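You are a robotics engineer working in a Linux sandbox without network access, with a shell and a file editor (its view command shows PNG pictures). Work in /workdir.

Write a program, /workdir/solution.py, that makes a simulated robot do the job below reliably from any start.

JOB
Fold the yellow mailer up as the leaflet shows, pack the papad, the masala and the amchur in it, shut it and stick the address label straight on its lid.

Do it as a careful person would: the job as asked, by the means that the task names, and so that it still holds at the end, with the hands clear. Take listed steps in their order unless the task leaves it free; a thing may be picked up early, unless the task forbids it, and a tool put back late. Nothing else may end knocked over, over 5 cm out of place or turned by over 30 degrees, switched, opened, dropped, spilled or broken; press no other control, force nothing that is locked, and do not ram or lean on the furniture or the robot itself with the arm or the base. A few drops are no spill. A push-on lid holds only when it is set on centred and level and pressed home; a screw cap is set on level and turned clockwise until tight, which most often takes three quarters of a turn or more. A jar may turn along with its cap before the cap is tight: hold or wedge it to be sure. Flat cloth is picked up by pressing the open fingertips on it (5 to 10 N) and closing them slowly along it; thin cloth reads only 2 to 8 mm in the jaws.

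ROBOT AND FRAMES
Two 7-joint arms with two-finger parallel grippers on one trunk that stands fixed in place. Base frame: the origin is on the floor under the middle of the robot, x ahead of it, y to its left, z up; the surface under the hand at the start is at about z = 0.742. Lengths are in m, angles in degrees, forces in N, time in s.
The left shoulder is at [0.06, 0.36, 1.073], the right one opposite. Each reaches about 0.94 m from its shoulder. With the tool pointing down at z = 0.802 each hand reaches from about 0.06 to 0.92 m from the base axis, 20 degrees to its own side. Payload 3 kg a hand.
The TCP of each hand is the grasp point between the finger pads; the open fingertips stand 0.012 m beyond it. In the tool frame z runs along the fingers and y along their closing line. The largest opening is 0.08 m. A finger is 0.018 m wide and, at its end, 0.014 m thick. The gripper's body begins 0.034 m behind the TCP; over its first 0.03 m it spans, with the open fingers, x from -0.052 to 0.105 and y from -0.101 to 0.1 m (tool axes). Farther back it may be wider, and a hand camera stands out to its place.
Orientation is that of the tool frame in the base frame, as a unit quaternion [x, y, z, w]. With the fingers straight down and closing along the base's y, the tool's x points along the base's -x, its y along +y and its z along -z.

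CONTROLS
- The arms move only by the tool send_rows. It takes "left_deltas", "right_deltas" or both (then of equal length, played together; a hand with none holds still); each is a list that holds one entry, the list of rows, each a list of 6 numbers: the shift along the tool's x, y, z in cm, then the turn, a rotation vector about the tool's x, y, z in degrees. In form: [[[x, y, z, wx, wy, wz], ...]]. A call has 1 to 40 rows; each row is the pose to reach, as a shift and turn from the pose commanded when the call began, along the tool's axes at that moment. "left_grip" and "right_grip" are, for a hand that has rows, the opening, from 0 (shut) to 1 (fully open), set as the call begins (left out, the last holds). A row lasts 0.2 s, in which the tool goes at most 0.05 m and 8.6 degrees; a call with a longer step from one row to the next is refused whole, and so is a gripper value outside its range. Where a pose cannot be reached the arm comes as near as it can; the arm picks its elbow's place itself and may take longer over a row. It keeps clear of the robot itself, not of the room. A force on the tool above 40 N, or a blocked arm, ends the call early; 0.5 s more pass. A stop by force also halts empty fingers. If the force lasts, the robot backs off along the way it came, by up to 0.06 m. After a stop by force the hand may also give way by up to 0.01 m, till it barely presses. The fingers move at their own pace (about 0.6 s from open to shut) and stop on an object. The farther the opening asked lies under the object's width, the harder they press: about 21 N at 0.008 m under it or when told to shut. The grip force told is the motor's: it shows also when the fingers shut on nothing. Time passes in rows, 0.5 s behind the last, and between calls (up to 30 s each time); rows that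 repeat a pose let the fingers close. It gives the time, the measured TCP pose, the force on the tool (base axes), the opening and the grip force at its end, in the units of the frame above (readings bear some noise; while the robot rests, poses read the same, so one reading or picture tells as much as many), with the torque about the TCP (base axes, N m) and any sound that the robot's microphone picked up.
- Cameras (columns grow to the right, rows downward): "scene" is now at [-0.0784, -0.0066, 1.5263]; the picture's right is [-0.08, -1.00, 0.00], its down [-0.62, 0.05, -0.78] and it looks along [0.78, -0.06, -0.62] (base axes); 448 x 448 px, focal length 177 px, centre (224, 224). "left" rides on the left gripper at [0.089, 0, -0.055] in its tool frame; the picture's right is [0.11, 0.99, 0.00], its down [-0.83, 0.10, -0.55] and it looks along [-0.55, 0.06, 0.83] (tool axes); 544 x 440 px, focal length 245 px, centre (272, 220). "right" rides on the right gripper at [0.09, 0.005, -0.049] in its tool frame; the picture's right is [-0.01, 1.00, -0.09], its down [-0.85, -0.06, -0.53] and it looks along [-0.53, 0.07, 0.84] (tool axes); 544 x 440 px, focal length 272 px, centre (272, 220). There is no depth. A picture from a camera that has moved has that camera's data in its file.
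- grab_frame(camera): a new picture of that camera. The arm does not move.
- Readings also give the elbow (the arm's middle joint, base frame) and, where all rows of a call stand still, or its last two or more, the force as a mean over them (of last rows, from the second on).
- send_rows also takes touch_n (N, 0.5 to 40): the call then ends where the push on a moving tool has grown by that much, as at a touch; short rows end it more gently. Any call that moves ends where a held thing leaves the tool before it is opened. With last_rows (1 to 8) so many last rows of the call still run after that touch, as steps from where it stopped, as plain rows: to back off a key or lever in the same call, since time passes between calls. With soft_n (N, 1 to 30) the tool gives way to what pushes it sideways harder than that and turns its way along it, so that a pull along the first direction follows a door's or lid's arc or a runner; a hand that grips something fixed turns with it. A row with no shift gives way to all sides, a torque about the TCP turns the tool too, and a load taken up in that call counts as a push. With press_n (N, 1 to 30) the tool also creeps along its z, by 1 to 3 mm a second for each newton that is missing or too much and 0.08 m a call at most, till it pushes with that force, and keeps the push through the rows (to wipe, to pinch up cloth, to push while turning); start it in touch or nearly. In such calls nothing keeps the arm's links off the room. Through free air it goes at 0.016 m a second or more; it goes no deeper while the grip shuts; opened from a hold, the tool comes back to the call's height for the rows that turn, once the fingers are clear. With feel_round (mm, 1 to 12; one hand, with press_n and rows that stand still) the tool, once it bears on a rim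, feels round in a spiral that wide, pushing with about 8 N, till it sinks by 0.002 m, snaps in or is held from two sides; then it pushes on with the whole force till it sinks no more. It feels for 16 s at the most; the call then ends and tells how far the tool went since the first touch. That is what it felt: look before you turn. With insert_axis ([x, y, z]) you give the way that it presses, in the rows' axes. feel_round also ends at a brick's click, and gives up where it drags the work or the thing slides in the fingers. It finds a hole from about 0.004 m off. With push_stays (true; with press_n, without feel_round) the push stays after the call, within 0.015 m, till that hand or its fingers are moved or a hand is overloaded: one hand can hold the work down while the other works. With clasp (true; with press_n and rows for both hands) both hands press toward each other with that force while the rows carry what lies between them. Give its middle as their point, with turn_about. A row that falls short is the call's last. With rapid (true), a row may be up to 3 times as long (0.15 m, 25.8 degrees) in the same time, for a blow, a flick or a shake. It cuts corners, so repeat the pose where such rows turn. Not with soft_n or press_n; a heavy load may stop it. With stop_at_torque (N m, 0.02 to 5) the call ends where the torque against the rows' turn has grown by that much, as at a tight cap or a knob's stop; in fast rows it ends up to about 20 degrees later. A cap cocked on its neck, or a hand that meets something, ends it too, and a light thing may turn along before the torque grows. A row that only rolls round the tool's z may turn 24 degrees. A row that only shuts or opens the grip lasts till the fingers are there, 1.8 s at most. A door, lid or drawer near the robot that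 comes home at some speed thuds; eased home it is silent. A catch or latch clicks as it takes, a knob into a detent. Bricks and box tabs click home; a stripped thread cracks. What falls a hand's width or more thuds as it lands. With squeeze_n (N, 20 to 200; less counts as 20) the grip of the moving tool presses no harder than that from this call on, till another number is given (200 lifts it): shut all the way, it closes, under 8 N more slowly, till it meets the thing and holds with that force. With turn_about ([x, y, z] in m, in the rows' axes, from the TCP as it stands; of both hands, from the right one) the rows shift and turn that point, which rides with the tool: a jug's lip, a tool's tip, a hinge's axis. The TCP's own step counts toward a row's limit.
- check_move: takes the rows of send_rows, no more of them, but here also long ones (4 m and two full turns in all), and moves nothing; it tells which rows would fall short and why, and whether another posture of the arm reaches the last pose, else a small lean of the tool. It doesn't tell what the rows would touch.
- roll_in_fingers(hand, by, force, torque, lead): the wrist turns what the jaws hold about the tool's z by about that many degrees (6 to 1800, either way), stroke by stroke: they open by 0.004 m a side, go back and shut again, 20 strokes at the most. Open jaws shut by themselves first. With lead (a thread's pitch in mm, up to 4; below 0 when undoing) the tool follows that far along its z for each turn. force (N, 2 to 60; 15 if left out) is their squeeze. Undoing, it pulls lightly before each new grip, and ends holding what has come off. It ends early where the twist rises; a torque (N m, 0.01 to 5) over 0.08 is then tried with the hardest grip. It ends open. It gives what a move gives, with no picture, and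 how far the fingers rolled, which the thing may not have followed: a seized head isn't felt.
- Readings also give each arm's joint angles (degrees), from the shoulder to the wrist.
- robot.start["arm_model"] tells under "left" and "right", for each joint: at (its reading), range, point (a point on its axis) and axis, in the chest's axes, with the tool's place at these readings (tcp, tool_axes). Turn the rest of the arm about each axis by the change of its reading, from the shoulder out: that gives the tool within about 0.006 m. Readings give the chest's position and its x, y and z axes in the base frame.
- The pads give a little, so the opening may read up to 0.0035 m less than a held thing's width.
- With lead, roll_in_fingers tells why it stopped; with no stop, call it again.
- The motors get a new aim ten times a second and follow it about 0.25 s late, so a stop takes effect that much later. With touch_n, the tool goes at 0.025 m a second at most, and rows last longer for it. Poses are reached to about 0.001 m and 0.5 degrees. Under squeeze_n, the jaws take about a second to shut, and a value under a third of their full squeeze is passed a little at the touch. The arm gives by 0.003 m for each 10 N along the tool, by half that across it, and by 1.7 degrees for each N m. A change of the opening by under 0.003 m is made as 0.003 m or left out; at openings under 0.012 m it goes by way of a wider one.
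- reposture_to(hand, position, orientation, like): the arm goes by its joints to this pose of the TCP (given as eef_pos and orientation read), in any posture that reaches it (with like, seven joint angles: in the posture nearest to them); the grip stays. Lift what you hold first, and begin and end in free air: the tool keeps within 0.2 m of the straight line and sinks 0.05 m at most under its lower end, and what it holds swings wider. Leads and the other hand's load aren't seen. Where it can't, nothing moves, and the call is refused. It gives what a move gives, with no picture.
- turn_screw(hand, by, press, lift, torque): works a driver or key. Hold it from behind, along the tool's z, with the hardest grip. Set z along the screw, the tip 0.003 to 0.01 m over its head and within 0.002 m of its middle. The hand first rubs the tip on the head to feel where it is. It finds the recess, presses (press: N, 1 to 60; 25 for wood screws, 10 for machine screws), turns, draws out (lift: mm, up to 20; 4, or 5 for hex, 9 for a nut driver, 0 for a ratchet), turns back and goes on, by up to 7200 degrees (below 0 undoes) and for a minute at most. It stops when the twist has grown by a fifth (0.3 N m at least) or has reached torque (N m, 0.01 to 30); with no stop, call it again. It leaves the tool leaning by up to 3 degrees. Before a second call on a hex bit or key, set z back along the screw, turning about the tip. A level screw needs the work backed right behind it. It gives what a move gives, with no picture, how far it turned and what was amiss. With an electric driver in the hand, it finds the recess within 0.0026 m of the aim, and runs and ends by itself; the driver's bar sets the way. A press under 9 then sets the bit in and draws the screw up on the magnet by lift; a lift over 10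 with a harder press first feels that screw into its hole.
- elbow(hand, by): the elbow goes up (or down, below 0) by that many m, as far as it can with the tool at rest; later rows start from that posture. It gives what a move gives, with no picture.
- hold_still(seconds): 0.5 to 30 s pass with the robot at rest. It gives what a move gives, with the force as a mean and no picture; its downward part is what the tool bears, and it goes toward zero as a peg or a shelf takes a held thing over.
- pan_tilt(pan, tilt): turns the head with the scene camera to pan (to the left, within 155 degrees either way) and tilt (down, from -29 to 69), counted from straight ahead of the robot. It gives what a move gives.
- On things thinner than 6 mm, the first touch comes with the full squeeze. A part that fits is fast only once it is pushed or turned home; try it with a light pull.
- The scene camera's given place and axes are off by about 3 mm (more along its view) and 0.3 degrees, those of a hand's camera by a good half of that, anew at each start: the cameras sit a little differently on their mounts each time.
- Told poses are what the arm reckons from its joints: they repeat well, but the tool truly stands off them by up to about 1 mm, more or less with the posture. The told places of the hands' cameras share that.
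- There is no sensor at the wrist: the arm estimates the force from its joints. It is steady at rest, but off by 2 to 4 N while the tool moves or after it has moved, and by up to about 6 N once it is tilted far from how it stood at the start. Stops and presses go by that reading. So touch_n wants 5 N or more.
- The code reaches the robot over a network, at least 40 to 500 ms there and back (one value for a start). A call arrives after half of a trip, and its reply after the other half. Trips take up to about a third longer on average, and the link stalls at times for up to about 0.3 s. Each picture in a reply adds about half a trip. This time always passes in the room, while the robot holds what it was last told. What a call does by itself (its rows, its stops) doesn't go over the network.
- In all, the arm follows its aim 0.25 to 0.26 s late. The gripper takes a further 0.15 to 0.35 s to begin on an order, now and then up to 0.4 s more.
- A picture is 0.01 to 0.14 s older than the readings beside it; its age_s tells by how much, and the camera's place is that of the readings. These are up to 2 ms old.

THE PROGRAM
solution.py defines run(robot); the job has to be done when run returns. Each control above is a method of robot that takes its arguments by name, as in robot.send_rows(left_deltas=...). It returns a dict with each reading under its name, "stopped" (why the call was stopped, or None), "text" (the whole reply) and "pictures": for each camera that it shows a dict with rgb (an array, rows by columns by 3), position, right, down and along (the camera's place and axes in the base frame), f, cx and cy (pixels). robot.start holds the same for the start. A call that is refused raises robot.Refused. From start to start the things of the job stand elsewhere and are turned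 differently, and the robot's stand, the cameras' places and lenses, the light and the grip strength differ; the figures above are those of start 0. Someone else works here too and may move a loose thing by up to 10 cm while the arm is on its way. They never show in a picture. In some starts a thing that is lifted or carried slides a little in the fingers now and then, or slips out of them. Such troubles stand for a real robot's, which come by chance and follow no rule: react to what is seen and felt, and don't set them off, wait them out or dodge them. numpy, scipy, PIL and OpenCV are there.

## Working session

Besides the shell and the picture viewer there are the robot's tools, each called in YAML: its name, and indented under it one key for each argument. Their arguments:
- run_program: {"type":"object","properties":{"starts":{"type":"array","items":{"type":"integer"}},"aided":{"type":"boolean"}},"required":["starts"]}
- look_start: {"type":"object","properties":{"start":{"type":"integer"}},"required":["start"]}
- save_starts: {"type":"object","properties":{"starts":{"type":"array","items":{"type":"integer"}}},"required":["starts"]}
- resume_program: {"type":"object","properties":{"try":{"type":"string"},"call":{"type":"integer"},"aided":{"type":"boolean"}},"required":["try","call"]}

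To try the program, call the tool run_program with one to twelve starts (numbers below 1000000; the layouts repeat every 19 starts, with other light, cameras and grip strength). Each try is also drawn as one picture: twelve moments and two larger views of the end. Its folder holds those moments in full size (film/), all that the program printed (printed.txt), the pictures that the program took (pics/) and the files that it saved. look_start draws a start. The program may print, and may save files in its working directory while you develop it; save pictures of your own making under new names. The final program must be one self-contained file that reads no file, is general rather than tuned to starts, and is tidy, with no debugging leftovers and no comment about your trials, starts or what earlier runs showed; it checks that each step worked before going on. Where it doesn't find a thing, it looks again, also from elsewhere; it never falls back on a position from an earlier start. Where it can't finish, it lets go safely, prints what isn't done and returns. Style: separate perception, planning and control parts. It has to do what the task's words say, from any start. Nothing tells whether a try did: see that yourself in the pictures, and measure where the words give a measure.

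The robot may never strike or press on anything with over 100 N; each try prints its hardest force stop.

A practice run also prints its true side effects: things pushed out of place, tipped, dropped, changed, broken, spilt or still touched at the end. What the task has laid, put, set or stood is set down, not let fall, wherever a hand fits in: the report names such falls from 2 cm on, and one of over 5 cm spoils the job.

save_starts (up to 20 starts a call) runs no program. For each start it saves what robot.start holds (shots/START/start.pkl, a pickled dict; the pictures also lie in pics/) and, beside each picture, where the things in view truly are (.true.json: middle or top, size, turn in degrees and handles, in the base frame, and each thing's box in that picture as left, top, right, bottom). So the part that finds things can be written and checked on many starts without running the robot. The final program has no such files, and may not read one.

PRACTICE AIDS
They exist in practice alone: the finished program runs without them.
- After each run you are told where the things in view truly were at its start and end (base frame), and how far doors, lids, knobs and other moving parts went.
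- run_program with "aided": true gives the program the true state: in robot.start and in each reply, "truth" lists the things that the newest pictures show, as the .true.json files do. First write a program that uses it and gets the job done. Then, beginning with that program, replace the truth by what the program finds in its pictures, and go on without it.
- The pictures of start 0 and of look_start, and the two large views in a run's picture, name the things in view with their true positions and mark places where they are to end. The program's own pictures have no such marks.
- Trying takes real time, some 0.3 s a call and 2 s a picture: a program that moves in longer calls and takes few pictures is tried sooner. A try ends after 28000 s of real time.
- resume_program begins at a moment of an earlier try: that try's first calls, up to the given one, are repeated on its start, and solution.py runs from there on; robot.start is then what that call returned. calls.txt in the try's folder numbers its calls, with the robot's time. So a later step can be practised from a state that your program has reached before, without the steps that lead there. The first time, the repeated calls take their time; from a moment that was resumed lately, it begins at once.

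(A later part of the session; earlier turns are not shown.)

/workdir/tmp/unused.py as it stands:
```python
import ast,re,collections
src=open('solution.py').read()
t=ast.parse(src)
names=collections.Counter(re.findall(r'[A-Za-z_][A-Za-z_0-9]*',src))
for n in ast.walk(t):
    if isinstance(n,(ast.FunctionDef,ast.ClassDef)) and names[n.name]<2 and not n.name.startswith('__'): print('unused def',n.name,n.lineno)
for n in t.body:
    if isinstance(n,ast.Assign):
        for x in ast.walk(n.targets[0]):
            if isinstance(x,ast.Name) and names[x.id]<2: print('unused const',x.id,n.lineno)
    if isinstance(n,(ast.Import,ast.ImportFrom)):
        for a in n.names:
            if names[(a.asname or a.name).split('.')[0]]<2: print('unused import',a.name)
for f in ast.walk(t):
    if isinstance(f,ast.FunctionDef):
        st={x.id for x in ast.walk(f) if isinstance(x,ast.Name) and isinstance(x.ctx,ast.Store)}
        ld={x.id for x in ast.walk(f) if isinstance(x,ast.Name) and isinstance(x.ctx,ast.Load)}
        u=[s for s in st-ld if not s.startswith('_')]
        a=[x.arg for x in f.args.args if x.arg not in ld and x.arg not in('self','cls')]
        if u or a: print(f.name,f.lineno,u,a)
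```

```bash
cd /workdir && grep -n "eased" src/*.py; sed -n 60,110p src/e_arms.py
```

```text
src/a_geometry.py:222:        """The angle to which the creased front wall springs back; each side wall draws it more upright."""
src/e_arms.py:87:        path = self.path(ways, step, swing, eased)
src/f_job.py:358:            box = self.track(back=4)        # unless it is held down, a half creased blank rocks onto its lid
        picture = self.robot.grab_frame(camera=camera)['pictures'][camera]
        balls = [hand_balls(self.pose(hand), self.opening(hand)) for hand in HANDS]
        balls += [self.models[hand].balls(self.joints(hand)) for hand in HANDS]
        return View(camera, picture, self.mounts[camera], np.vstack(balls))

    def wait(self, seconds):
        self.reply = self.robot.hold_still(seconds=seconds)

    def rows(self, hand, poses):
        start, axes = self.aim[hand][:3], tool_axes(self.aim[hand])
        return [np.r_[(pose[:3] - start) @ axes * 100,
                      Rotation.from_matrix(axes.T @ tool_axes(pose)).as_rotvec(degrees=True)].tolist() for pose in poses]

    def path(self, ways, step, swing):
        """The poses of the hands in `ways`, row by row."""
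        path = [np.array([self.aim[hand] for hand in ways])]
        ways = [[within_reach(hand, pose) for pose in np.atleast_2d(way)] for hand, way in ways.items()]
        for index in range(max(map(len, ways))):
            start = path[-1]
            change = np.array([way[min(index, len(way) - 1)] for way in ways]) - start
            angle = (np.abs(change[:, 3]) + np.linalg.norm(change[:, 4:], axis=1)).max()
            shares = gentle_shares(np.linalg.norm(change[:, :3], axis=1).max(), angle, step, swing)
            path += [start + share * change for share in shares]
        return path[1:]

    def move(self, ways, opening=None, step=0.04, swing=8., hold=0, **options):
        """Takes each hand in `ways` through its poses. Returns whether a touch that was asked for ended the move."""
        path = self.path(ways, step, swing, eased)
        path, restarts, self.moved = np.array(path + path[-1:] * hold), 0, list(ways)
        while len(path):
            turned = np.abs(path[:40] - [self.aim[hand] for hand in ways])[..., 3:].sum(-1).max(-1)
            count = np.cumprod(turned < 150).sum()
            order = dict(options)
            for index, hand in enumerate(ways):
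                order[hand + '_deltas'] = [self.rows(hand, path[:count, index])]
                if opening is not None and hand != self.carrier:
                    order[hand + '_grip'] = float(np.clip(opening / JAWS, 0, 1))
            try:
                self.reply = self.robot.send_rows(**order)
            except self.robot.Refused as refusal:
                raise Failed(refusal) from None
            self.aim.update(zip(ways, path[count - 1]))
            stopped, self.clicked = self.reply['stopped'], self.clicked or 'click' in self.reply.get('heard', '')
            short = [int(re.search(r'\d+', text).group()) for key, text in self.reply.items() if 'out of reach' in key]
            if not (stopped or short):
                path = path[count:]
                continue
            self.aim.update({hand: self.pose(hand) for hand in ways})
            if stopped and len(ways) == 1:
                self.press_again(OTHER[self.moved[0]], stopped)
            restarts += 1
```

```bash
cd /workdir && sed -i 's/path = self.path(ways, step, swing, eased)/path = self.path(ways, step, swing)/' src/e_arms.py && grep -n "self.path(\|\.path(" src/*.py; cat src/[a-z]_*.py > solution.py; python3 tmp/unused.py; OMP_NUM_THREADS=1 timeout 500 python3 dev/dry2.py 13 2>&1 | tail -30
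```

```text
src/e_arms.py:87:        path = self.path(ways, step, swing)
src/e_arms.py:125:            path = np.array(self.path(dict(zip(ways, path[done:].swapaxes(0, 1))), step, swing))
unused def run 2251
blank_edge 458 [] ['view']
any_edge 510 [] ['view']
label_edge 651 [] ['view']
13 [0.69, 0.12, -80.0] drag: r j2 0@9 | front: r j2 1@15 | back: r j2 0@17 | lay_label: arm 9@17
```

```bash
cd /workdir && diff <(cat src_bak_090/[a-z]_*.py) solution.py; wc solution.py
```

```text
219a220,224
>     @property
>     def front_rest(self):
>         """The angle to which the creased front wall springs back; each side wall draws it more upright."""
>         return (83, 88, 90)[sum(self.get(side + '_outer') > 80 for side in HANDS)]
> 
557a563
>     box = box.but(front=min(box.get('front'), box.front_rest))
818c824
<     s, v = SIGN[hand], -box.width / 2 - min(box.height * cs(box.get('front'))[0] + 0.002, 0.007)
---
>     s, v = SIGN[hand], -box.width / 2 - min(box.height * cs(box.front_rest)[0] + 0.002, 0.007)
1488c1494
<     def path(self, ways, step, swing, eased=True):
---
>     def path(self, ways, step, swing):
1496c1502
<             shares = gentle_shares(np.linalg.norm(change[:, :3], axis=1).max(), angle, step, swing) if eased else [1.]
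---
>             shares = gentle_shares(np.linalg.norm(change[:, :3], axis=1).max(), angle, step, swing)
1500c1506
<     def move(self, ways, opening=None, step=0.04, swing=8., hold=0, eased=True, **options):
---
>     def move(self, ways, opening=None, step=0.04, swing=8., hold=0, **options):
1502c1508
<         path = self.path(ways, step, swing, eased)
---
>         path = self.path(ways, step, swing)
1581c1587
<                 self.reposture(hand, self.aim[hand], wanted, 0)
---
>                 self.reposture(hand, self.aim[hand], wanted)
1646c1652
<         self.bear(hand, 6, 0.01)
---
>         self.bear(hand, 6 + max(self.arms.force(hand)[2], 0), 0.01)      # the reading may be off in free air
1780c1786
<         """Whether the label is seen straight on the lid."""
---
>         """Whether the label has been pressed all over and is seen straight on the lid."""
1783c1789
<         return fit > 0.4 and abs(wrap(label.yaw - box.yaw)) < 6
---
>         return not self.troubled and fit > 0.4 and abs(wrap(label.yaw - box.yaw)) < 6
1881c1887
<             self.arms.move({hand: way[1:] for hand, way in ways.items()}, step=0.02, swing=6, eased=False)
---
>             self.arms.move({hand: way[1:] for hand, way in ways.items()}, step=0.003)      # any faster, the fingers judder
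2176c2182,2184
<         self.unwind('right')
---
>         with contextlib.suppress(Failed):
>             self.unwind('right')
>         self.go('right', self.watch_pose('right'))
  2263  14110 113827 solution.py
```

run_program:
  starts: [111,112,113,114,115,116,117,118,119,120,121,122]

```text
start 111: the program ran to its end; ended at 1022 s after 565 calls; force stops 0; side effects: none; picture: runs/096_start111/film.png
truly, at the start (base frame, m): yellow mailer middle [0.62, 0.015, 0.743], turned -120.0 degrees; papad middle [0.605, 0.407, 0.75], turned 152.0 degrees; yellow mailer inside top [0.624, 0.012, 0.745], turned -120.0 degrees; masala middle [0.72, 0.282, 0.751], turned 67.0 degrees; amchur middle [0.557, 0.223, 0.752], turned 109.0 degrees; address label middle [0.732, -0.323, 0.817], turned -100.0 degrees; yellow mailer right back ear middle [0.641, -0.116, 0.743], turned to 0.0 degrees (shut 90.0, open 0.0); yellow mailer right outer wall middle [0.564, -0.081, 0.743], turned to -0.0 degrees (shut 90.0, open 0.0); yellow mailer right wall top middle [0.548, -0.109, 0.743], turned to -0.0 degrees (shut 90.0, open 0.0); yellow mailer right lid wing middle [0.72, -0.15, 0.743], turned to 0.0 degrees (shut 90.0, open 0.0); yellow mailer right inner wall middle [0.532, -0.136, 0.743], turned to -0.0 degrees (shut 90.0, open 0.0); yellow mailer back wall middle [0.694, -0.028, 0.743], turned to -0.0 degrees (shut 90.0, open 0.0); yellow mailer lid middle [0.766, -0.07, 0.743], turned to -0.0 degrees (shut 90.0, open 0.0); yellow mailer right front ear middle [0.496, -0.032, 0.743], turned to -0.0 degrees (shut 90.0, open 0.0); yellow mailer front wall middle [0.547, 0.057, 0.743], turned to 0.0 degrees (shut 90.0, open 0.0); yellow mailer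 left front ear middle [0.6, 0.146, 0.743], turned to -0.0 degrees (shut 90.0, open 0.0)
truly, at the end (base frame, m): address label middle [0.593, 0.059, 0.801], turned -77.0 degrees; yellow mailer left wall top middle [0.568, 0.151, 0.802], turned to 78.3 degrees (shut 90.0, open 0.0); yellow mailer right wall top middle [0.603, -0.002, 0.802], turned to 80.6 degrees (shut 90.0, open 0.0); yellow mailer left lid wing middle [0.571, 0.143, 0.778], turned to 91.3 degrees (shut 90.0, open 0.0); yellow mailer left outer wall middle [0.567, 0.154, 0.772], turned to 89.6 degrees (shut 90.0, open 0.0); yellow mailer right outer wall middle [0.604, -0.006, 0.772], turned to 89.6 degrees (shut 90.0, open 0.0); yellow mailer right lid wing middle [0.602, 0.007, 0.778], turned to 93.2 degrees (shut 90.0, open 0.0); yellow mailer left inner wall middle [0.569, 0.147, 0.774], turned to 100.9 degrees (shut 90.0, open 0.0); yellow mailer right inner wall middle [0.602, 0.001, 0.774], turned to 98.6 degrees (shut 90.0, open 0.0); yellow mailer lid middle [0.586, 0.075, 0.799], turned to 91.5 degrees (shut 90.0, open 0.0); yellow mailer front wall middle [0.531, 0.062, 0.772], turned to 89.4 degrees (shut 90.0, open 0.0); yellow mailer tuck flap middle [0.534, 0.063, 0.771], turned to 88.1 degrees (shut 90.0, open 0.0); yellow mailer back wall middle [0.64, 0.087, 0.772], turned to 91.0 degrees (shut 90.0, open 0.0); label feeder middle [0.777, -0.33, 0.779], turned -100.0 degrees; mailer leaflet middle [0.993, -0.057, 0.874], turned -90.0 degrees
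truly, parts that move: yellow mailer right back ear turns from 90 (shut) to 0 (open) degrees: 0 at the start, -5.4 to 137.5 on the way, 89.5 at the end; yellow mailer right outer wall turns from 90 (shut) to 0 (open) degrees: -0 at the start, -1.1 to 90.4 on the way, 89.6 at the end; yellow mailer right wall top turns from 90 (shut) to 0 (open) degrees: -0 at the start, -0.1 to 98.1 on the way, 80.6 at the end; yellow mailer right lid wing turns from 90 (shut) to 0 (open) degrees: 0 at the start, 0 to 157 on the way, 93.2 at the end; yellow mailer right inner wall turns from 90 (shut) to 0 (open) degrees: -0 at the start, -0 to 104.3 on the way, 98.6 at the end; yellow mailer back wall turns from 90 (shut) to 0 (open) degrees: -0 at the start, -0 to 91.3 on the way, 91 at the end; yellow mailer lid turns from 90 (shut) to 0 (open) degrees: -0 at the start, -0 to 91.5 on the way, 91.5 at the end; yellow mailer right front ear turns from 90 (shut) to 0 (open) degrees: -0 at the start, -11.3 to 140.6 on the way, 89.5 at the end
While trying to put the masala aside: the masala is no longer there
The mailer is folded, packed, shut and labelled.

start 112: the program ran to its end; ended at 1300 s after 587 calls; force stops 0; side effects: none; picture: runs/096_start112/film.png
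truly, at the start (base frame, m): yellow mailer middle [0.421, -0.297, 0.748], turned -85.0 degrees; papad middle [0.637, -0.011, 0.756], turned -112.0 degrees; yellow mailer inside top [0.426, -0.297, 0.749], turned -85.0 degrees; masala middle [0.548, -0.099, 0.757], turned 20.0 degrees; amchur middle [0.563, 0.06, 0.757], turned -123.0 degrees; address label middle [0.411, -0.587, 0.822], turned -130.0 degrees; yellow mailer right outer wall middle [0.432, -0.417, 0.748], turned to -0.0 degrees (shut 90.0, open 0.0); yellow mailer right front ear middle [0.349, -0.416, 0.748], turned to -0.0 degrees (shut 90.0, open 0.0); yellow mailer right wall top middle [0.435, -0.449, 0.748], turned to -0.0 degrees (shut 90.0, open 0.0); yellow mailer right inner wall middle [0.437, -0.48, 0.748], turned to -0.0 degrees (shut 90.0, open 0.0); yellow mailer front wall middle [0.338, -0.305, 0.748], turned to 0.0 degrees (shut 90.0, open 0.0); yellow mailer right back ear middle [0.513, -0.402, 0.748], turned to 0.0 degrees (shut 90.0, open 0.0); yellow mailer back wall middle [0.505, -0.29, 0.748], turned to -0.0 degrees (shut 90.0, open 0.0); yellow mailer left inner wall middle [0.405, -0.114, 0.748], turned to -0.0 degrees (shut 90.0, open 0.0); label feeder middle [0.446, -0.617, 0.784], turned -130.0 degrees; yellow mailer right lid wing middle [0.596, -0.384, 0.748], turned to 0.0 degrees (shut 90.0, open 0.0)
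truly, at the end (base frame, m): address label middle [0.487, -0.049, 0.805], turned -84.0 degrees; yellow mailer left wall top middle [0.468, 0.059, 0.805], turned to 88.1 degrees (shut 90.0, open 0.0); yellow mailer right wall top middle [0.489, -0.117, 0.805], turned to 93.4 degrees (shut 90.0, open 0.0); yellow mailer left lid wing middle [0.47, 0.051, 0.782], turned to 92.0 degrees (shut 90.0, open 0.0); yellow mailer left outer wall middle [0.467, 0.063, 0.777], turned to 89.5 degrees (shut 90.0, open 0.0); yellow mailer right lid wing middle [0.489, -0.108, 0.782], turned to 91.7 degrees (shut 90.0, open 0.0); yellow mailer right outer wall middle [0.489, -0.12, 0.777], turned to 89.5 degrees (shut 90.0, open 0.0); yellow mailer left inner wall middle [0.468, 0.055, 0.778], turned to 91.1 degrees (shut 90.0, open 0.0); yellow mailer right inner wall middle [0.488, -0.113, 0.777], turned to 85.8 degrees (shut 90.0, open 0.0); yellow mailer lid middle [0.479, -0.029, 0.803], turned to 91.5 degrees (shut 90.0, open 0.0); yellow mailer front wall middle [0.423, -0.035, 0.776], turned to 89.4 degrees (shut 90.0, open 0.0); yellow mailer tuck flap middle [0.426, -0.035, 0.775], turned to 88.0 degrees (shut 90.0, open 0.0); yellow mailer back wall middle [0.533, -0.022, 0.777], turned to 91.0 degrees (shut 90.0, open 0.0); mailer leaflet middle [0.818, -0.32, 0.879], turned -103.0 degrees
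truly, parts that move: yellow mailer right outer wall turns from 90 (shut) to 0 (open) degrees: -0 at the start, -0.9 to 90.5 on the way, 89.5 at the end; yellow mailer right front ear turns from 90 (shut) to 0 (open) degrees: -0 at the start, -11.8 to 138.3 on the way, 89.5 at the end; yellow mailer right wall top turns from 90 (shut) to 0 (open) degrees: -0 at the start, -0.2 to 94.4 on the way, 93.4 at the end; yellow mailer right inner wall turns from 90 (shut) to 0 (open) degrees: -0 at the start, -0 to 120.9 on the way, 85.8 at the end; yellow mailer front wall turns from 90 (shut) to 0 (open) degrees: 0 at the start, 0 to 140.4 on the way, 89.4 at the end; yellow mailer right back ear turns from 90 (shut) to 0 (open) degrees: 0 at the start, -6.3 to 135.9 on the way, 89.5 at the end; yellow mailer back wall turns from 90 (shut) to 0 (open) degrees: -0 at the start, -0 to 91.3 on the way, 91 at the end; yellow mailer left inner wall turns from 90 (shut) to 0 (open) degrees: -0 at the start, -0 to 130.9 on the way, 91.1 at the end
While trying to pack the masala: stopped in row 9 (left hand): the held thing left the tool; the commanded pose is now the measured one
While trying to take the label: it found no way there; nothing moved
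The mailer is folded, packed, shut and labelled.

start 113: the program ran to its end; ended at 1236 s after 561 calls; force stops 0; side effects: none; picture: runs/096_start113/film.png
truly, at the start (base frame, m): yellow mailer middle [0.598, -0.146, 0.749], turned -167.0 degrees; papad middle [0.704, 0.206, 0.756], turned -25.0 degrees; yellow mailer inside top [0.599, -0.15, 0.751], turned -167.0 degrees; masala middle [0.504, 0.01, 0.757], turned 159.0 degrees; amchur middle [0.587, 0.18, 0.758], turned 114.0 degrees; address label middle [0.419, -0.544, 0.823], turned -79.0 degrees; yellow mailer right back ear middle [0.517, -0.245, 0.749], turned to 0.0 degrees (shut 90.0, open 0.0); yellow mailer right lid wing middle [0.546, -0.32, 0.749], turned to 0.0 degrees (shut 90.0, open 0.0); yellow mailer back wall middle [0.616, -0.223, 0.749], turned to -0.0 degrees (shut 90.0, open 0.0); yellow mailer lid middle [0.634, -0.3, 0.749], turned to -0.0 degrees (shut 90.0, open 0.0); yellow mailer front wall middle [0.58, -0.068, 0.749], turned to 0.0 degrees (shut 90.0, open 0.0); yellow mailer right outer wall middle [0.492, -0.17, 0.749], turned to -0.0 degrees (shut 90.0, open 0.0); yellow mailer right wall top middle [0.462, -0.177, 0.749], turned to -0.0 degrees (shut 90.0, open 0.0); yellow mailer left front ear middle [0.679, -0.046, 0.749], turned to -0.0 degrees (shut 90.0, open 0.0); yellow mailer tuck flap middle [0.651, -0.372, 0.749], turned to -0.0 degrees (shut 90.0, open 0.0); yellow mailer right inner wall middle [0.434, -0.184, 0.749], turned to -0.0 degrees (shut 90.0, open 0.0)
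truly, at the end (base frame, m): address label middle [0.561, -0.049, 0.802], turned -75.0 degrees; yellow mailer left wall top middle [0.535, 0.048, 0.803], turned to 88.0 degrees (shut 90.0, open 0.0); yellow mailer right wall top middle [0.577, -0.104, 0.802], turned to 93.5 degrees (shut 90.0, open 0.0); yellow mailer right outer wall middle [0.578, -0.108, 0.776], turned to 89.5 degrees (shut 90.0, open 0.0); yellow mailer left outer wall middle [0.534, 0.051, 0.776], turned to 89.5 degrees (shut 90.0, open 0.0); yellow mailer right lid wing middle [0.576, -0.095, 0.781], turned to 92.2 degrees (shut 90.0, open 0.0); yellow mailer left lid wing middle [0.538, 0.04, 0.781], turned to 92.3 degrees (shut 90.0, open 0.0); yellow mailer left inner wall middle [0.536, 0.044, 0.777], turned to 91.2 degrees (shut 90.0, open 0.0); yellow mailer right inner wall middle [0.576, -0.101, 0.776], turned to 85.7 degrees (shut 90.0, open 0.0); yellow mailer lid middle [0.556, -0.028, 0.8], turned to 91.5 degrees (shut 90.0, open 0.0); yellow mailer front wall middle [0.504, -0.042, 0.776], turned to 89.4 degrees (shut 90.0, open 0.0); yellow mailer tuck flap middle [0.507, -0.042, 0.775], turned to 88.0 degrees (shut 90.0, open 0.0); yellow mailer back wall middle [0.607, -0.014, 0.776], turned to 91.1 degrees (shut 90.0, open 0.0); mailer leaflet middle [0.902, -0.264, 0.88], turned -106.0 degrees; label feeder middle [0.464, -0.536, 0.785], turned -79.0 degrees
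truly, parts that move: yellow mailer right back ear turns from 90 (shut) to 0 (open) degrees: 0 at the start, -6.3 to 136.5 on the way, 89.4 at the end; yellow mailer right lid wing turns from 90 (shut) to 0 (open) degrees: 0 at the start, 0 to 154.9 on the way, 92.2 at the end; yellow mailer back wall turns from 90 (shut) to 0 (open) degrees: -0 at the start, -0 to 91.4 on the way, 91.1 at the end; yellow mailer lid turns from 90 (shut) to 0 (open) degrees: -0 at the start, -0 to 91.5 on the way, 91.5 at the end; yellow mailer front wall turns from 90 (shut) to 0 (open) degrees: 0 at the start, 0 to 140.3 on the way, 89.4 at the end; yellow mailer right outer wall turns from 90 (shut) to 0 (open) degrees: -0 at the start, -0.8 to 90.5 on the way, 89.5 at the end; yellow mailer right wall top turns from 90 (shut) to 0 (open) degrees: -0 at the start, -0.2 to 98.3 on the way, 93.5 at the end; yellow mailer left front ear turns from 90 (shut) to 0 (open) degrees: -0 at the start, -11.8 to 138.8 on the way, 89.5 at the end
While trying to take the label: it found no way there; nothing moved
The mailer is folded, packed, shut and labelled.

start 114: the program ran to its end; ended at 1200 s after 611 calls; force stops 2, the hardest at 40 N; side effects: none; picture: runs/096_start114/film.png
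truly, at the start (base frame, m): yellow mailer middle [0.52, -0.26, 0.744], turned -100.0 degrees; papad middle [0.598, 0.066, 0.751], turned 90.0 degrees; yellow mailer inside top [0.524, -0.261, 0.745], turned -100.0 degrees; masala middle [0.573, 0.168, 0.752], turned -62.0 degrees; amchur middle [0.802, -0.16, 0.753], turned -111.0 degrees; address label middle [0.692, -0.547, 0.818], turned -119.0 degrees; yellow mailer right wall top middle [0.491, -0.418, 0.744], turned to -0.0 degrees (shut 90.0, open 0.0); yellow mailer right outer wall middle [0.497, -0.384, 0.744], turned to -0.0 degrees (shut 90.0, open 0.0); yellow mailer right inner wall middle [0.485, -0.452, 0.744], turned to -0.0 degrees (shut 90.0, open 0.0); yellow mailer right back ear middle [0.58, -0.387, 0.744], turned to 0.0 degrees (shut 90.0, open 0.0); yellow mailer right front ear middle [0.418, -0.358, 0.744], turned to -0.0 degrees (shut 90.0, open 0.0); yellow mailer right lid wing middle [0.665, -0.395, 0.744], turned to 0.0 degrees (shut 90.0, open 0.0); yellow mailer back wall middle [0.603, -0.275, 0.744], turned to -0.0 degrees (shut 90.0, open 0.0); yellow mailer left inner wall middle [0.555, -0.069, 0.744], turned to -0.0 degrees (shut 90.0, open 0.0); yellow mailer front wall middle [0.438, -0.245, 0.744], turned to -0.0 degrees (shut 90.0, open 0.0); yellow mailer left wall top middle [0.549, -0.102, 0.744], turned to -0.0 degrees (shut 90.0, open 0.0)
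truly, at the end (base frame, m): address label middle [0.602, -0.128, 0.806], turned -78.0 degrees; yellow mailer right wall top middle [0.617, -0.192, 0.807], turned to 93.8 degrees (shut 90.0, open 0.0); yellow mailer left wall top middle [0.575, -0.015, 0.807], turned to 80.2 degrees (shut 90.0, open 0.0); yellow mailer right lid wing middle [0.616, -0.183, 0.781], turned to 92.4 degrees (shut 90.0, open 0.0); yellow mailer right outer wall middle [0.618, -0.195, 0.776], turned to 89.6 degrees (shut 90.0, open 0.0); yellow mailer right inner wall middle [0.616, -0.189, 0.776], turned to 85.6 degrees (shut 90.0, open 0.0); yellow mailer left lid wing middle [0.578, -0.023, 0.781], turned to 92.3 degrees (shut 90.0, open 0.0); yellow mailer left outer wall middle [0.574, -0.011, 0.776], turned to 89.6 degrees (shut 90.0, open 0.0); yellow mailer left inner wall middle [0.575, -0.018, 0.777], turned to 99.1 degrees (shut 90.0, open 0.0); yellow mailer lid middle [0.596, -0.103, 0.804], turned to 91.5 degrees (shut 90.0, open 0.0); yellow mailer front wall middle [0.544, -0.116, 0.775], turned to 89.3 degrees (shut 90.0, open 0.0); yellow mailer back wall middle [0.646, -0.091, 0.776], turned to 91.1 degrees (shut 90.0, open 0.0); mailer leaflet middle [0.968, -0.34, 0.875], turned -99.0 degrees; label feeder middle [0.732, -0.569, 0.78], turned -119.0 degrees
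truly, parts that move: yellow mailer right wall top turns from 90 (shut) to 0 (open) degrees: -0 at the start, -0.2 to 94.9 on the way, 93.8 at the end; yellow mailer right outer wall turns from 90 (shut) to 0 (open) degrees: -0 at the start, -1.5 to 90.4 on the way, 89.6 at the end; yellow mailer right inner wall turns from 90 (shut) to 0 (open) degrees: -0 at the start, -0 to 111.6 on the way, 85.6 at the end; yellow mailer right back ear turns from 90 (shut) to 0 (open) degrees: 0 at the start, -6.7 to 135.6 on the way, 89.5 at the end; yellow mailer right front ear turns from 90 (shut) to 0 (open) degrees: -0 at the start, -13 to 139.9 on the way, 89.5 at the end; yellow mailer right lid wing turns from 90 (shut) to 0 (open) degrees: 0 at the start, 0 to 155.5 on the way, 92.4 at the end; yellow mailer back wall turns from 90 (shut) to 0 (open) degrees: -0 at the start, -0 to 91.2 on the way, 91.1 at the end; yellow mailer left inner wall turns from 90 (shut) to 0 (open) degrees: -0 at the start, -0 to 132.3 on the way, 99.1 at the end
While trying to put the amchur aside: the amchur is no longer there
While trying to fold up the front wall: stopped in row 2 (left hand): the force on the tool passed its limit at 40 N (the readings are from after the stop); the commanded pose is now the measured one
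The mailer is folded, packed, shut and labelled.

start 115: the program ran to its end; ended at 1205 s after 545 calls; force stops 0; side effects: none; picture: runs/096_start115/film.png
truly, at the start (base frame, m): yellow mailer middle [0.55, -0.05, 0.743], turned -104.0 degrees; papad middle [0.538, 0.202, 0.75], turned 65.0 degrees; yellow mailer inside top [0.555, -0.051, 0.744], turned -104.0 degrees; masala middle [0.59, 0.313, 0.751], turned -50.0 degrees; amchur middle [0.7, 0.273, 0.751], turned 118.0 degrees; address label middle [0.724, -0.361, 0.817], turned -104.0 degrees; yellow mailer right back ear middle [0.606, -0.176, 0.743], turned to 0.0 degrees (shut 90.0, open 0.0); yellow mailer right outer wall middle [0.521, -0.166, 0.743], turned to -0.0 degrees (shut 90.0, open 0.0); yellow mailer right wall top middle [0.512, -0.2, 0.743], turned to -0.0 degrees (shut 90.0, open 0.0); yellow mailer right inner wall middle [0.504, -0.233, 0.743], turned to -0.0 degrees (shut 90.0, open 0.0); yellow mailer back wall middle [0.634, -0.071, 0.743], turned to -0.0 degrees (shut 90.0, open 0.0); yellow mailer right lid wing middle [0.692, -0.189, 0.743], turned to 0.0 degrees (shut 90.0, open 0.0); yellow mailer right front ear middle [0.442, -0.135, 0.743], turned to -0.0 degrees (shut 90.0, open 0.0); yellow mailer lid middle [0.716, -0.092, 0.743], turned to -0.0 degrees (shut 90.0, open 0.0); yellow mailer front wall middle [0.467, -0.029, 0.743], turned to 0.0 degrees (shut 90.0, open 0.0); yellow mailer left back ear middle [0.659, 0.034, 0.743], turned to 0.0 degrees (shut 90.0, open 0.0)
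truly, at the end (base frame, m): address label middle [0.537, 0.009, 0.805], turned -81.0 degrees; yellow mailer right wall top middle [0.549, -0.057, 0.806], turned to 87.1 degrees (shut 90.0, open 0.0); yellow mailer left wall top middle [0.52, 0.11, 0.806], turned to 86.4 degrees (shut 90.0, open 0.0); yellow mailer right lid wing middle [0.549, -0.047, 0.78], turned to 93.2 degrees (shut 90.0, open 0.0); yellow mailer left lid wing middle [0.523, 0.101, 0.78], turned to 92.5 degrees (shut 90.0, open 0.0); yellow mailer right outer wall middle [0.55, -0.06, 0.775], turned to 89.6 degrees (shut 90.0, open 0.0); yellow mailer left outer wall middle [0.52, 0.113, 0.775], turned to 89.6 degrees (shut 90.0, open 0.0); yellow mailer right inner wall middle [0.549, -0.053, 0.776], turned to 92.3 degrees (shut 90.0, open 0.0); yellow mailer left inner wall middle [0.521, 0.106, 0.776], turned to 92.9 degrees (shut 90.0, open 0.0); yellow mailer lid middle [0.535, 0.027, 0.804], turned to 91.5 degrees (shut 90.0, open 0.0); yellow mailer front wall middle [0.481, 0.017, 0.774], turned to 89.4 degrees (shut 90.0, open 0.0); yellow mailer tuck flap middle [0.484, 0.018, 0.773], turned to 88.1 degrees (shut 90.0, open 0.0); yellow mailer back wall middle [0.588, 0.036, 0.775], turned to 91.0 degrees (shut 90.0, open 0.0); label feeder middle [0.768, -0.372, 0.779], turned -104.0 degrees
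truly, parts that move: yellow mailer right back ear turns from 90 (shut) to 0 (open) degrees: 0 at the start, -6.7 to 136.2 on the way, 89.5 at the end; yellow mailer right outer wall turns from 90 (shut) to 0 (open) degrees: -0 at the start, -1.2 to 90.5 on the way, 89.6 at the end; yellow mailer right wall top turns from 90 (shut) to 0 (open) degrees: -0 at the start, -0.2 to 87.7 on the way, 87.1 at the end; yellow mailer right inner wall turns from 90 (shut) to 0 (open) degrees: -0 at the start, -0 to 129.2 on the way, 92.3 at the end; yellow mailer back wall turns from 90 (shut) to 0 (open) degrees: -0 at the start, -0 to 91.2 on the way, 91 at the end; yellow mailer right lid wing turns from 90 (shut) to 0 (open) degrees: 0 at the start, 0 to 156.6 on the way, 93.2 at the end; yellow mailer right front ear turns from 90 (shut) to 0 (open) degrees: -0 at the start, -14.6 to 139.5 on the way, 89.5 at the end; yellow mailer lid turns from 90 (shut) to 0 (open) degrees: -0 at the start, -0 to 91.5 on the way, 91.5 at the end
The mailer is folded, packed, shut and labelled.

start 116: the program ran to its end; ended at 1076 s after 546 calls; force stops 1, the hardest at 45 N; side effects: none; picture: runs/096_start116/film.png
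truly, at the start (base frame, m): yellow mailer middle [0.556, -0.086, 0.736], turned -105.0 degrees; papad middle [0.75, 0.143, 0.743], turned 168.0 degrees; yellow mailer inside top [0.56, -0.087, 0.737], turned -105.0 degrees; masala middle [0.517, 0.314, 0.745], turned 95.0 degrees; amchur middle [0.418, 0.195, 0.744], turned 73.0 degrees; address label middle [0.656, -0.448, 0.81], turned -117.0 degrees; yellow mailer left inner wall middle [0.603, 0.089, 0.736], turned to 0.0 degrees (shut 90.0, open 0.0); yellow mailer right back ear middle [0.6, -0.215, 0.736], turned to 0.0 degrees (shut 90.0, open 0.0); yellow mailer left front ear middle [0.512, 0.044, 0.736], turned to -0.0 degrees (shut 90.0, open 0.0); yellow mailer right outer wall middle [0.524, -0.204, 0.736], turned to -0.0 degrees (shut 90.0, open 0.0); yellow mailer left wall top middle [0.596, 0.061, 0.736], turned to -0.0 degrees (shut 90.0, open 0.0); yellow mailer right lid wing middle [0.677, -0.225, 0.736], turned to 0.0 degrees (shut 90.0, open 0.0); yellow mailer right wall top middle [0.516, -0.233, 0.736], turned to -0.0 degrees (shut 90.0, open 0.0); yellow mailer right inner wall middle [0.509, -0.261, 0.736], turned to 0.0 degrees (shut 90.0, open 0.0); yellow mailer back wall middle [0.631, -0.106, 0.736], turned to -0.0 degrees (shut 90.0, open 0.0); yellow mailer left outer wall middle [0.588, 0.032, 0.736], turned to -0.0 degrees (shut 90.0, open 0.0)
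truly, at the end (base frame, m): address label middle [0.557, -0.071, 0.789], turned -73.0 degrees; yellow mailer left wall top middle [0.526, 0.04, 0.79], turned to 81.7 degrees (shut 90.0, open 0.0); yellow mailer right wall top middle [0.578, -0.137, 0.789], turned to 93.7 degrees (shut 90.0, open 0.0); yellow mailer left lid wing middle [0.529, 0.033, 0.768], turned to 89.2 degrees (shut 90.0, open 0.0); yellow mailer right lid wing middle [0.577, -0.128, 0.768], turned to 90.3 degrees (shut 90.0, open 0.0); yellow mailer left outer wall middle [0.525, 0.043, 0.763], turned to 89.5 degrees (shut 90.0, open 0.0); yellow mailer right outer wall middle [0.579, -0.14, 0.763], turned to 89.5 degrees (shut 90.0, open 0.0); yellow mailer left inner wall middle [0.527, 0.036, 0.764], turned to 97.4 degrees (shut 90.0, open 0.0); yellow mailer right inner wall middle [0.577, -0.133, 0.763], turned to 85.5 degrees (shut 90.0, open 0.0); yellow mailer lid middle [0.552, -0.048, 0.787], turned to 91.5 degrees (shut 90.0, open 0.0); yellow mailer front wall middle [0.503, -0.063, 0.762], turned to 89.4 degrees (shut 90.0, open 0.0); yellow mailer tuck flap middle [0.506, -0.062, 0.762], turned to 88.0 degrees (shut 90.0, open 0.0); yellow mailer back wall middle [0.6, -0.034, 0.763], turned to 91.0 degrees (shut 90.0, open 0.0); label feeder middle [0.696, -0.469, 0.772], turned -117.0 degrees; mailer leaflet middle [0.933, -0.119, 0.867], turned -82.0 degrees
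truly, parts that move: yellow mailer left inner wall turns from 90 (shut) to 0 (open) degrees: 0 at the start, 0 to 130.4 on the way, 97.4 at the end; yellow mailer right back ear turns from 90 (shut) to 0 (open) degrees: 0 at the start, -6.7 to 136.1 on the way, 89.4 at the end; yellow mailer left front ear turns from 90 (shut) to 0 (open) degrees: -0 at the start, -12 to 138.2 on the way, 89.4 at the end; yellow mailer right outer wall turns from 90 (shut) to 0 (open) degrees: -0 at the start, -1.1 to 90.5 on the way, 89.5 at the end; yellow mailer left wall top turns from 90 (shut) to 0 (open) degrees: -0 at the start, -0.1 to 81.9 on the way, 81.7 at the end; yellow mailer right lid wing turns from 90 (shut) to 0 (open) degrees: 0 at the start, 0 to 152.4 on the way, 90.3 at the end; yellow mailer right wall top turns from 90 (shut) to 0 (open) degrees: -0 at the start, -0.2 to 98.6 on the way, 93.7 at the end; yellow mailer right inner wall turns from 90 (shut) to 0 (open) degrees: 0 at the start, 0 to 109.9 on the way, 85.5 at the end
The mailer is folded, packed, shut and labelled.

start 117: the program ran to its end; ended at 1005 s after 518 calls; force stops 0; side effects: none; picture: runs/096_start117/film.png
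truly, at the start (base frame, m): yellow mailer middle [0.543, 0.049, 0.739], turned -89.0 degrees; papad middle [0.458, 0.416, 0.747], turned 4.0 degrees; yellow mailer inside top [0.547, 0.049, 0.74], turned -89.0 degrees; masala middle [0.639, 0.458, 0.747], turned 0.0 degrees; amchur middle [0.612, 0.359, 0.747], turned 178.0 degrees; address label middle [0.703, -0.347, 0.813], turned -51.0 degrees; yellow mailer right inner wall middle [0.546, -0.129, 0.739], turned to -0.0 degrees (shut 90.0, open 0.0); yellow mailer right wall top middle [0.546, -0.098, 0.739], turned to -0.0 degrees (shut 90.0, open 0.0); yellow mailer right back ear middle [0.624, -0.058, 0.739], turned to 0.0 degrees (shut 90.0, open 0.0); yellow mailer right outer wall middle [0.545, -0.067, 0.739], turned to -0.0 degrees (shut 90.0, open 0.0); yellow mailer right lid wing middle [0.705, -0.046, 0.739], turned to 0.0 degrees (shut 90.0, open 0.0); yellow mailer right front ear middle [0.466, -0.06, 0.739], turned to -0.0 degrees (shut 90.0, open 0.0); label feeder middle [0.738, -0.319, 0.775], turned -51.0 degrees; yellow mailer left inner wall middle [0.54, 0.227, 0.739], turned to -0.0 degrees (shut 90.0, open 0.0); yellow mailer back wall middle [0.624, 0.05, 0.739], turned to -0.0 degrees (shut 90.0, open 0.0); yellow mailer left wall top middle [0.541, 0.197, 0.739], turned to -0.0 degrees (shut 90.0, open 0.0)
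truly, at the end (base frame, m): address label middle [0.517, 0.033, 0.794], turned -85.0 degrees; yellow mailer left wall top middle [0.504, 0.14, 0.795], turned to 83.4 degrees (shut 90.0, open 0.0); yellow mailer right wall top middle [0.522, -0.03, 0.795], turned to 82.1 degrees (shut 90.0, open 0.0); yellow mailer left lid wing middle [0.506, 0.131, 0.772], turned to 90.5 degrees (shut 90.0, open 0.0); yellow mailer right lid wing middle [0.522, -0.022, 0.772], turned to 90.8 degrees (shut 90.0, open 0.0); yellow mailer left outer wall middle [0.504, 0.143, 0.767], turned to 89.5 degrees (shut 90.0, open 0.0); yellow mailer right outer wall middle [0.522, -0.033, 0.767], turned to 89.5 degrees (shut 90.0, open 0.0); yellow mailer left inner wall middle [0.505, 0.136, 0.768], turned to 95.8 degrees (shut 90.0, open 0.0); yellow mailer right inner wall middle [0.522, -0.026, 0.769], turned to 97.1 degrees (shut 90.0, open 0.0); yellow mailer lid middle [0.514, 0.055, 0.792], turned to 91.5 degrees (shut 90.0, open 0.0); yellow mailer front wall middle [0.46, 0.049, 0.766], turned to 89.4 degrees (shut 90.0, open 0.0); yellow mailer tuck flap middle [0.463, 0.05, 0.766], turned to 88.0 degrees (shut 90.0, open 0.0); yellow mailer back wall middle [0.565, 0.06, 0.767], turned to 91.0 degrees (shut 90.0, open 0.0); label feeder middle [0.738, -0.319, 0.775], turned -51.0 degrees
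truly, parts that move: yellow mailer right inner wall turns from 90 (shut) to 0 (open) degrees: -0 at the start, -0 to 130.2 on the way, 97.1 at the end; yellow mailer right wall top turns from 90 (shut) to 0 (open) degrees: -0 at the start, -0.2 to 84.1 on the way, 82.1 at the end; yellow mailer right back ear turns from 90 (shut) to 0 (open) degrees: 0 at the start, -6.7 to 136.5 on the way, 89.5 at the end; yellow mailer right outer wall turns from 90 (shut) to 0 (open) degrees: -0 at the start, -1.1 to 90.6 on the way, 89.5 at the end; yellow mailer right lid wing turns from 90 (shut) to 0 (open) degrees: 0 at the start, 0 to 153.2 on the way, 90.8 at the end; yellow mailer right front ear turns from 90 (shut) to 0 (open) degrees: -0 at the start, -9.1 to 138.7 on the way, 89.5 at the end; yellow mailer left inner wall turns from 90 (shut) to 0 (open) degrees: -0 at the start, -0 to 132 on the way, 95.8 at the end; yellow mailer back wall turns from 90 (shut) to 0 (open) degrees: -0 at the start, -0 to 91.4 on the way, 91 at the end
The mailer is folded, packed, shut and labelled.

start 118: the program ran to its end; ended at 1096 s after 590 calls; force stops 0; side effects: none; picture: runs/096_start118/film.png
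truly, at the start (base frame, m): yellow mailer middle [0.449, -0.037, 0.738], turned -79.0 degrees; papad middle [0.577, 0.329, 0.745], turned -80.0 degrees; yellow mailer inside top [0.454, -0.036, 0.739], turned -79.0 degrees; masala middle [0.659, 0.22, 0.747], turned -43.0 degrees; amchur middle [0.477, 0.308, 0.747], turned 34.0 degrees; address label middle [0.526, -0.348, 0.812], turned -70.0 degrees; yellow mailer left inner wall middle [0.412, 0.158, 0.738], turned to -0.0 degrees (shut 90.0, open 0.0); yellow mailer left wall top middle [0.418, 0.124, 0.738], turned to -0.0 degrees (shut 90.0, open 0.0); yellow mailer left back ear middle [0.51, 0.094, 0.738], turned to 0.0 degrees (shut 90.0, open 0.0); yellow mailer left lid wing middle [0.597, 0.103, 0.738], turned to 0.0 degrees (shut 90.0, open 0.0); yellow mailer right back ear middle [0.555, -0.135, 0.738], turned to 0.0 degrees (shut 90.0, open 0.0); yellow mailer right outer wall middle [0.474, -0.163, 0.738], turned to -0.0 degrees (shut 90.0, open 0.0); yellow mailer right wall top middle [0.481, -0.198, 0.738], turned to -0.0 degrees (shut 90.0, open 0.0); yellow mailer left outer wall middle [0.425, 0.09, 0.738], turned to -0.0 degrees (shut 90.0, open 0.0); yellow mailer right inner wall middle [0.487, -0.232, 0.738], turned to -0.0 degrees (shut 90.0, open 0.0); yellow mailer right lid wing middle [0.639, -0.111, 0.738], turned to 0.0 degrees (shut 90.0, open 0.0)
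truly, at the end (base frame, m): address label middle [0.591, 0.076, 0.801], turned -70.0 degrees; yellow mailer left wall top middle [0.55, 0.187, 0.802], turned to 85.1 degrees (shut 90.0, open 0.0); yellow mailer right wall top middle [0.614, 0.012, 0.802], turned to 93.4 degrees (shut 90.0, open 0.0); yellow mailer left lid wing middle [0.554, 0.179, 0.776], turned to 91.6 degrees (shut 90.0, open 0.0); yellow mailer right lid wing middle [0.612, 0.02, 0.776], turned to 91.6 degrees (shut 90.0, open 0.0); yellow mailer left outer wall middle [0.549, 0.19, 0.77], turned to 89.6 degrees (shut 90.0, open 0.0); yellow mailer right outer wall middle [0.616, 0.009, 0.77], turned to 89.6 degrees (shut 90.0, open 0.0); yellow mailer left inner wall middle [0.552, 0.184, 0.771], turned to 94.2 degrees (shut 90.0, open 0.0); yellow mailer right inner wall middle [0.613, 0.015, 0.77], turned to 86.0 degrees (shut 90.0, open 0.0); yellow mailer lid middle [0.583, 0.1, 0.799], turned to 91.5 degrees (shut 90.0, open 0.0); yellow mailer front wall middle [0.531, 0.081, 0.769], turned to 89.4 degrees (shut 90.0, open 0.0); yellow mailer tuck flap middle [0.534, 0.082, 0.769], turned to 88.1 degrees (shut 90.0, open 0.0); yellow mailer back wall middle [0.633, 0.118, 0.77], turned to 91.0 degrees (shut 90.0, open 0.0); label feeder middle [0.568, -0.333, 0.774], turned -70.0 degrees; mailer leaflet middle [0.874, 0.097, 0.869], turned -74.0 degrees
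truly, parts that move: yellow mailer left inner wall turns from 90 (shut) to 0 (open) degrees: -0 at the start, -0 to 130.4 on the way, 94.2 at the end; yellow mailer left wall top turns from 90 (shut) to 0 (open) degrees: -0 at the start, -0.1 to 85.3 on the way, 85.1 at the end; yellow mailer left back ear turns from 90 (shut) to 0 (open) degrees: 0 at the start, -6.7 to 133.1 on the way, 89.5 at the end; yellow mailer left lid wing turns from 90 (shut) to 0 (open) degrees: 0 at the start, 0 to 154.9 on the way, 91.6 at the end; yellow mailer right back ear turns from 90 (shut) to 0 (open) degrees: 0 at the start, -6.7 to 135.3 on the way, 89.5 at the end; yellow mailer right outer wall turns from 90 (shut) to 0 (open) degrees: -0 at the start, -1.4 to 90.4 on the way, 89.6 at the end; yellow mailer right wall top turns from 90 (shut) to 0 (open) degrees: -0 at the start, -0.2 to 98.8 on the way, 93.4 at the end; yellow mailer left outer wall turns from 90 (shut) to 0 (open) degrees: -0 at the start, -0 to 90.5 on the way, 89.6 at the end
The mailer is folded, packed, shut and labelled.

start 119: the program ran to its end; ended at 1322 s after 591 calls; force stops 0; side effects: none; picture: runs/096_start119/film.png
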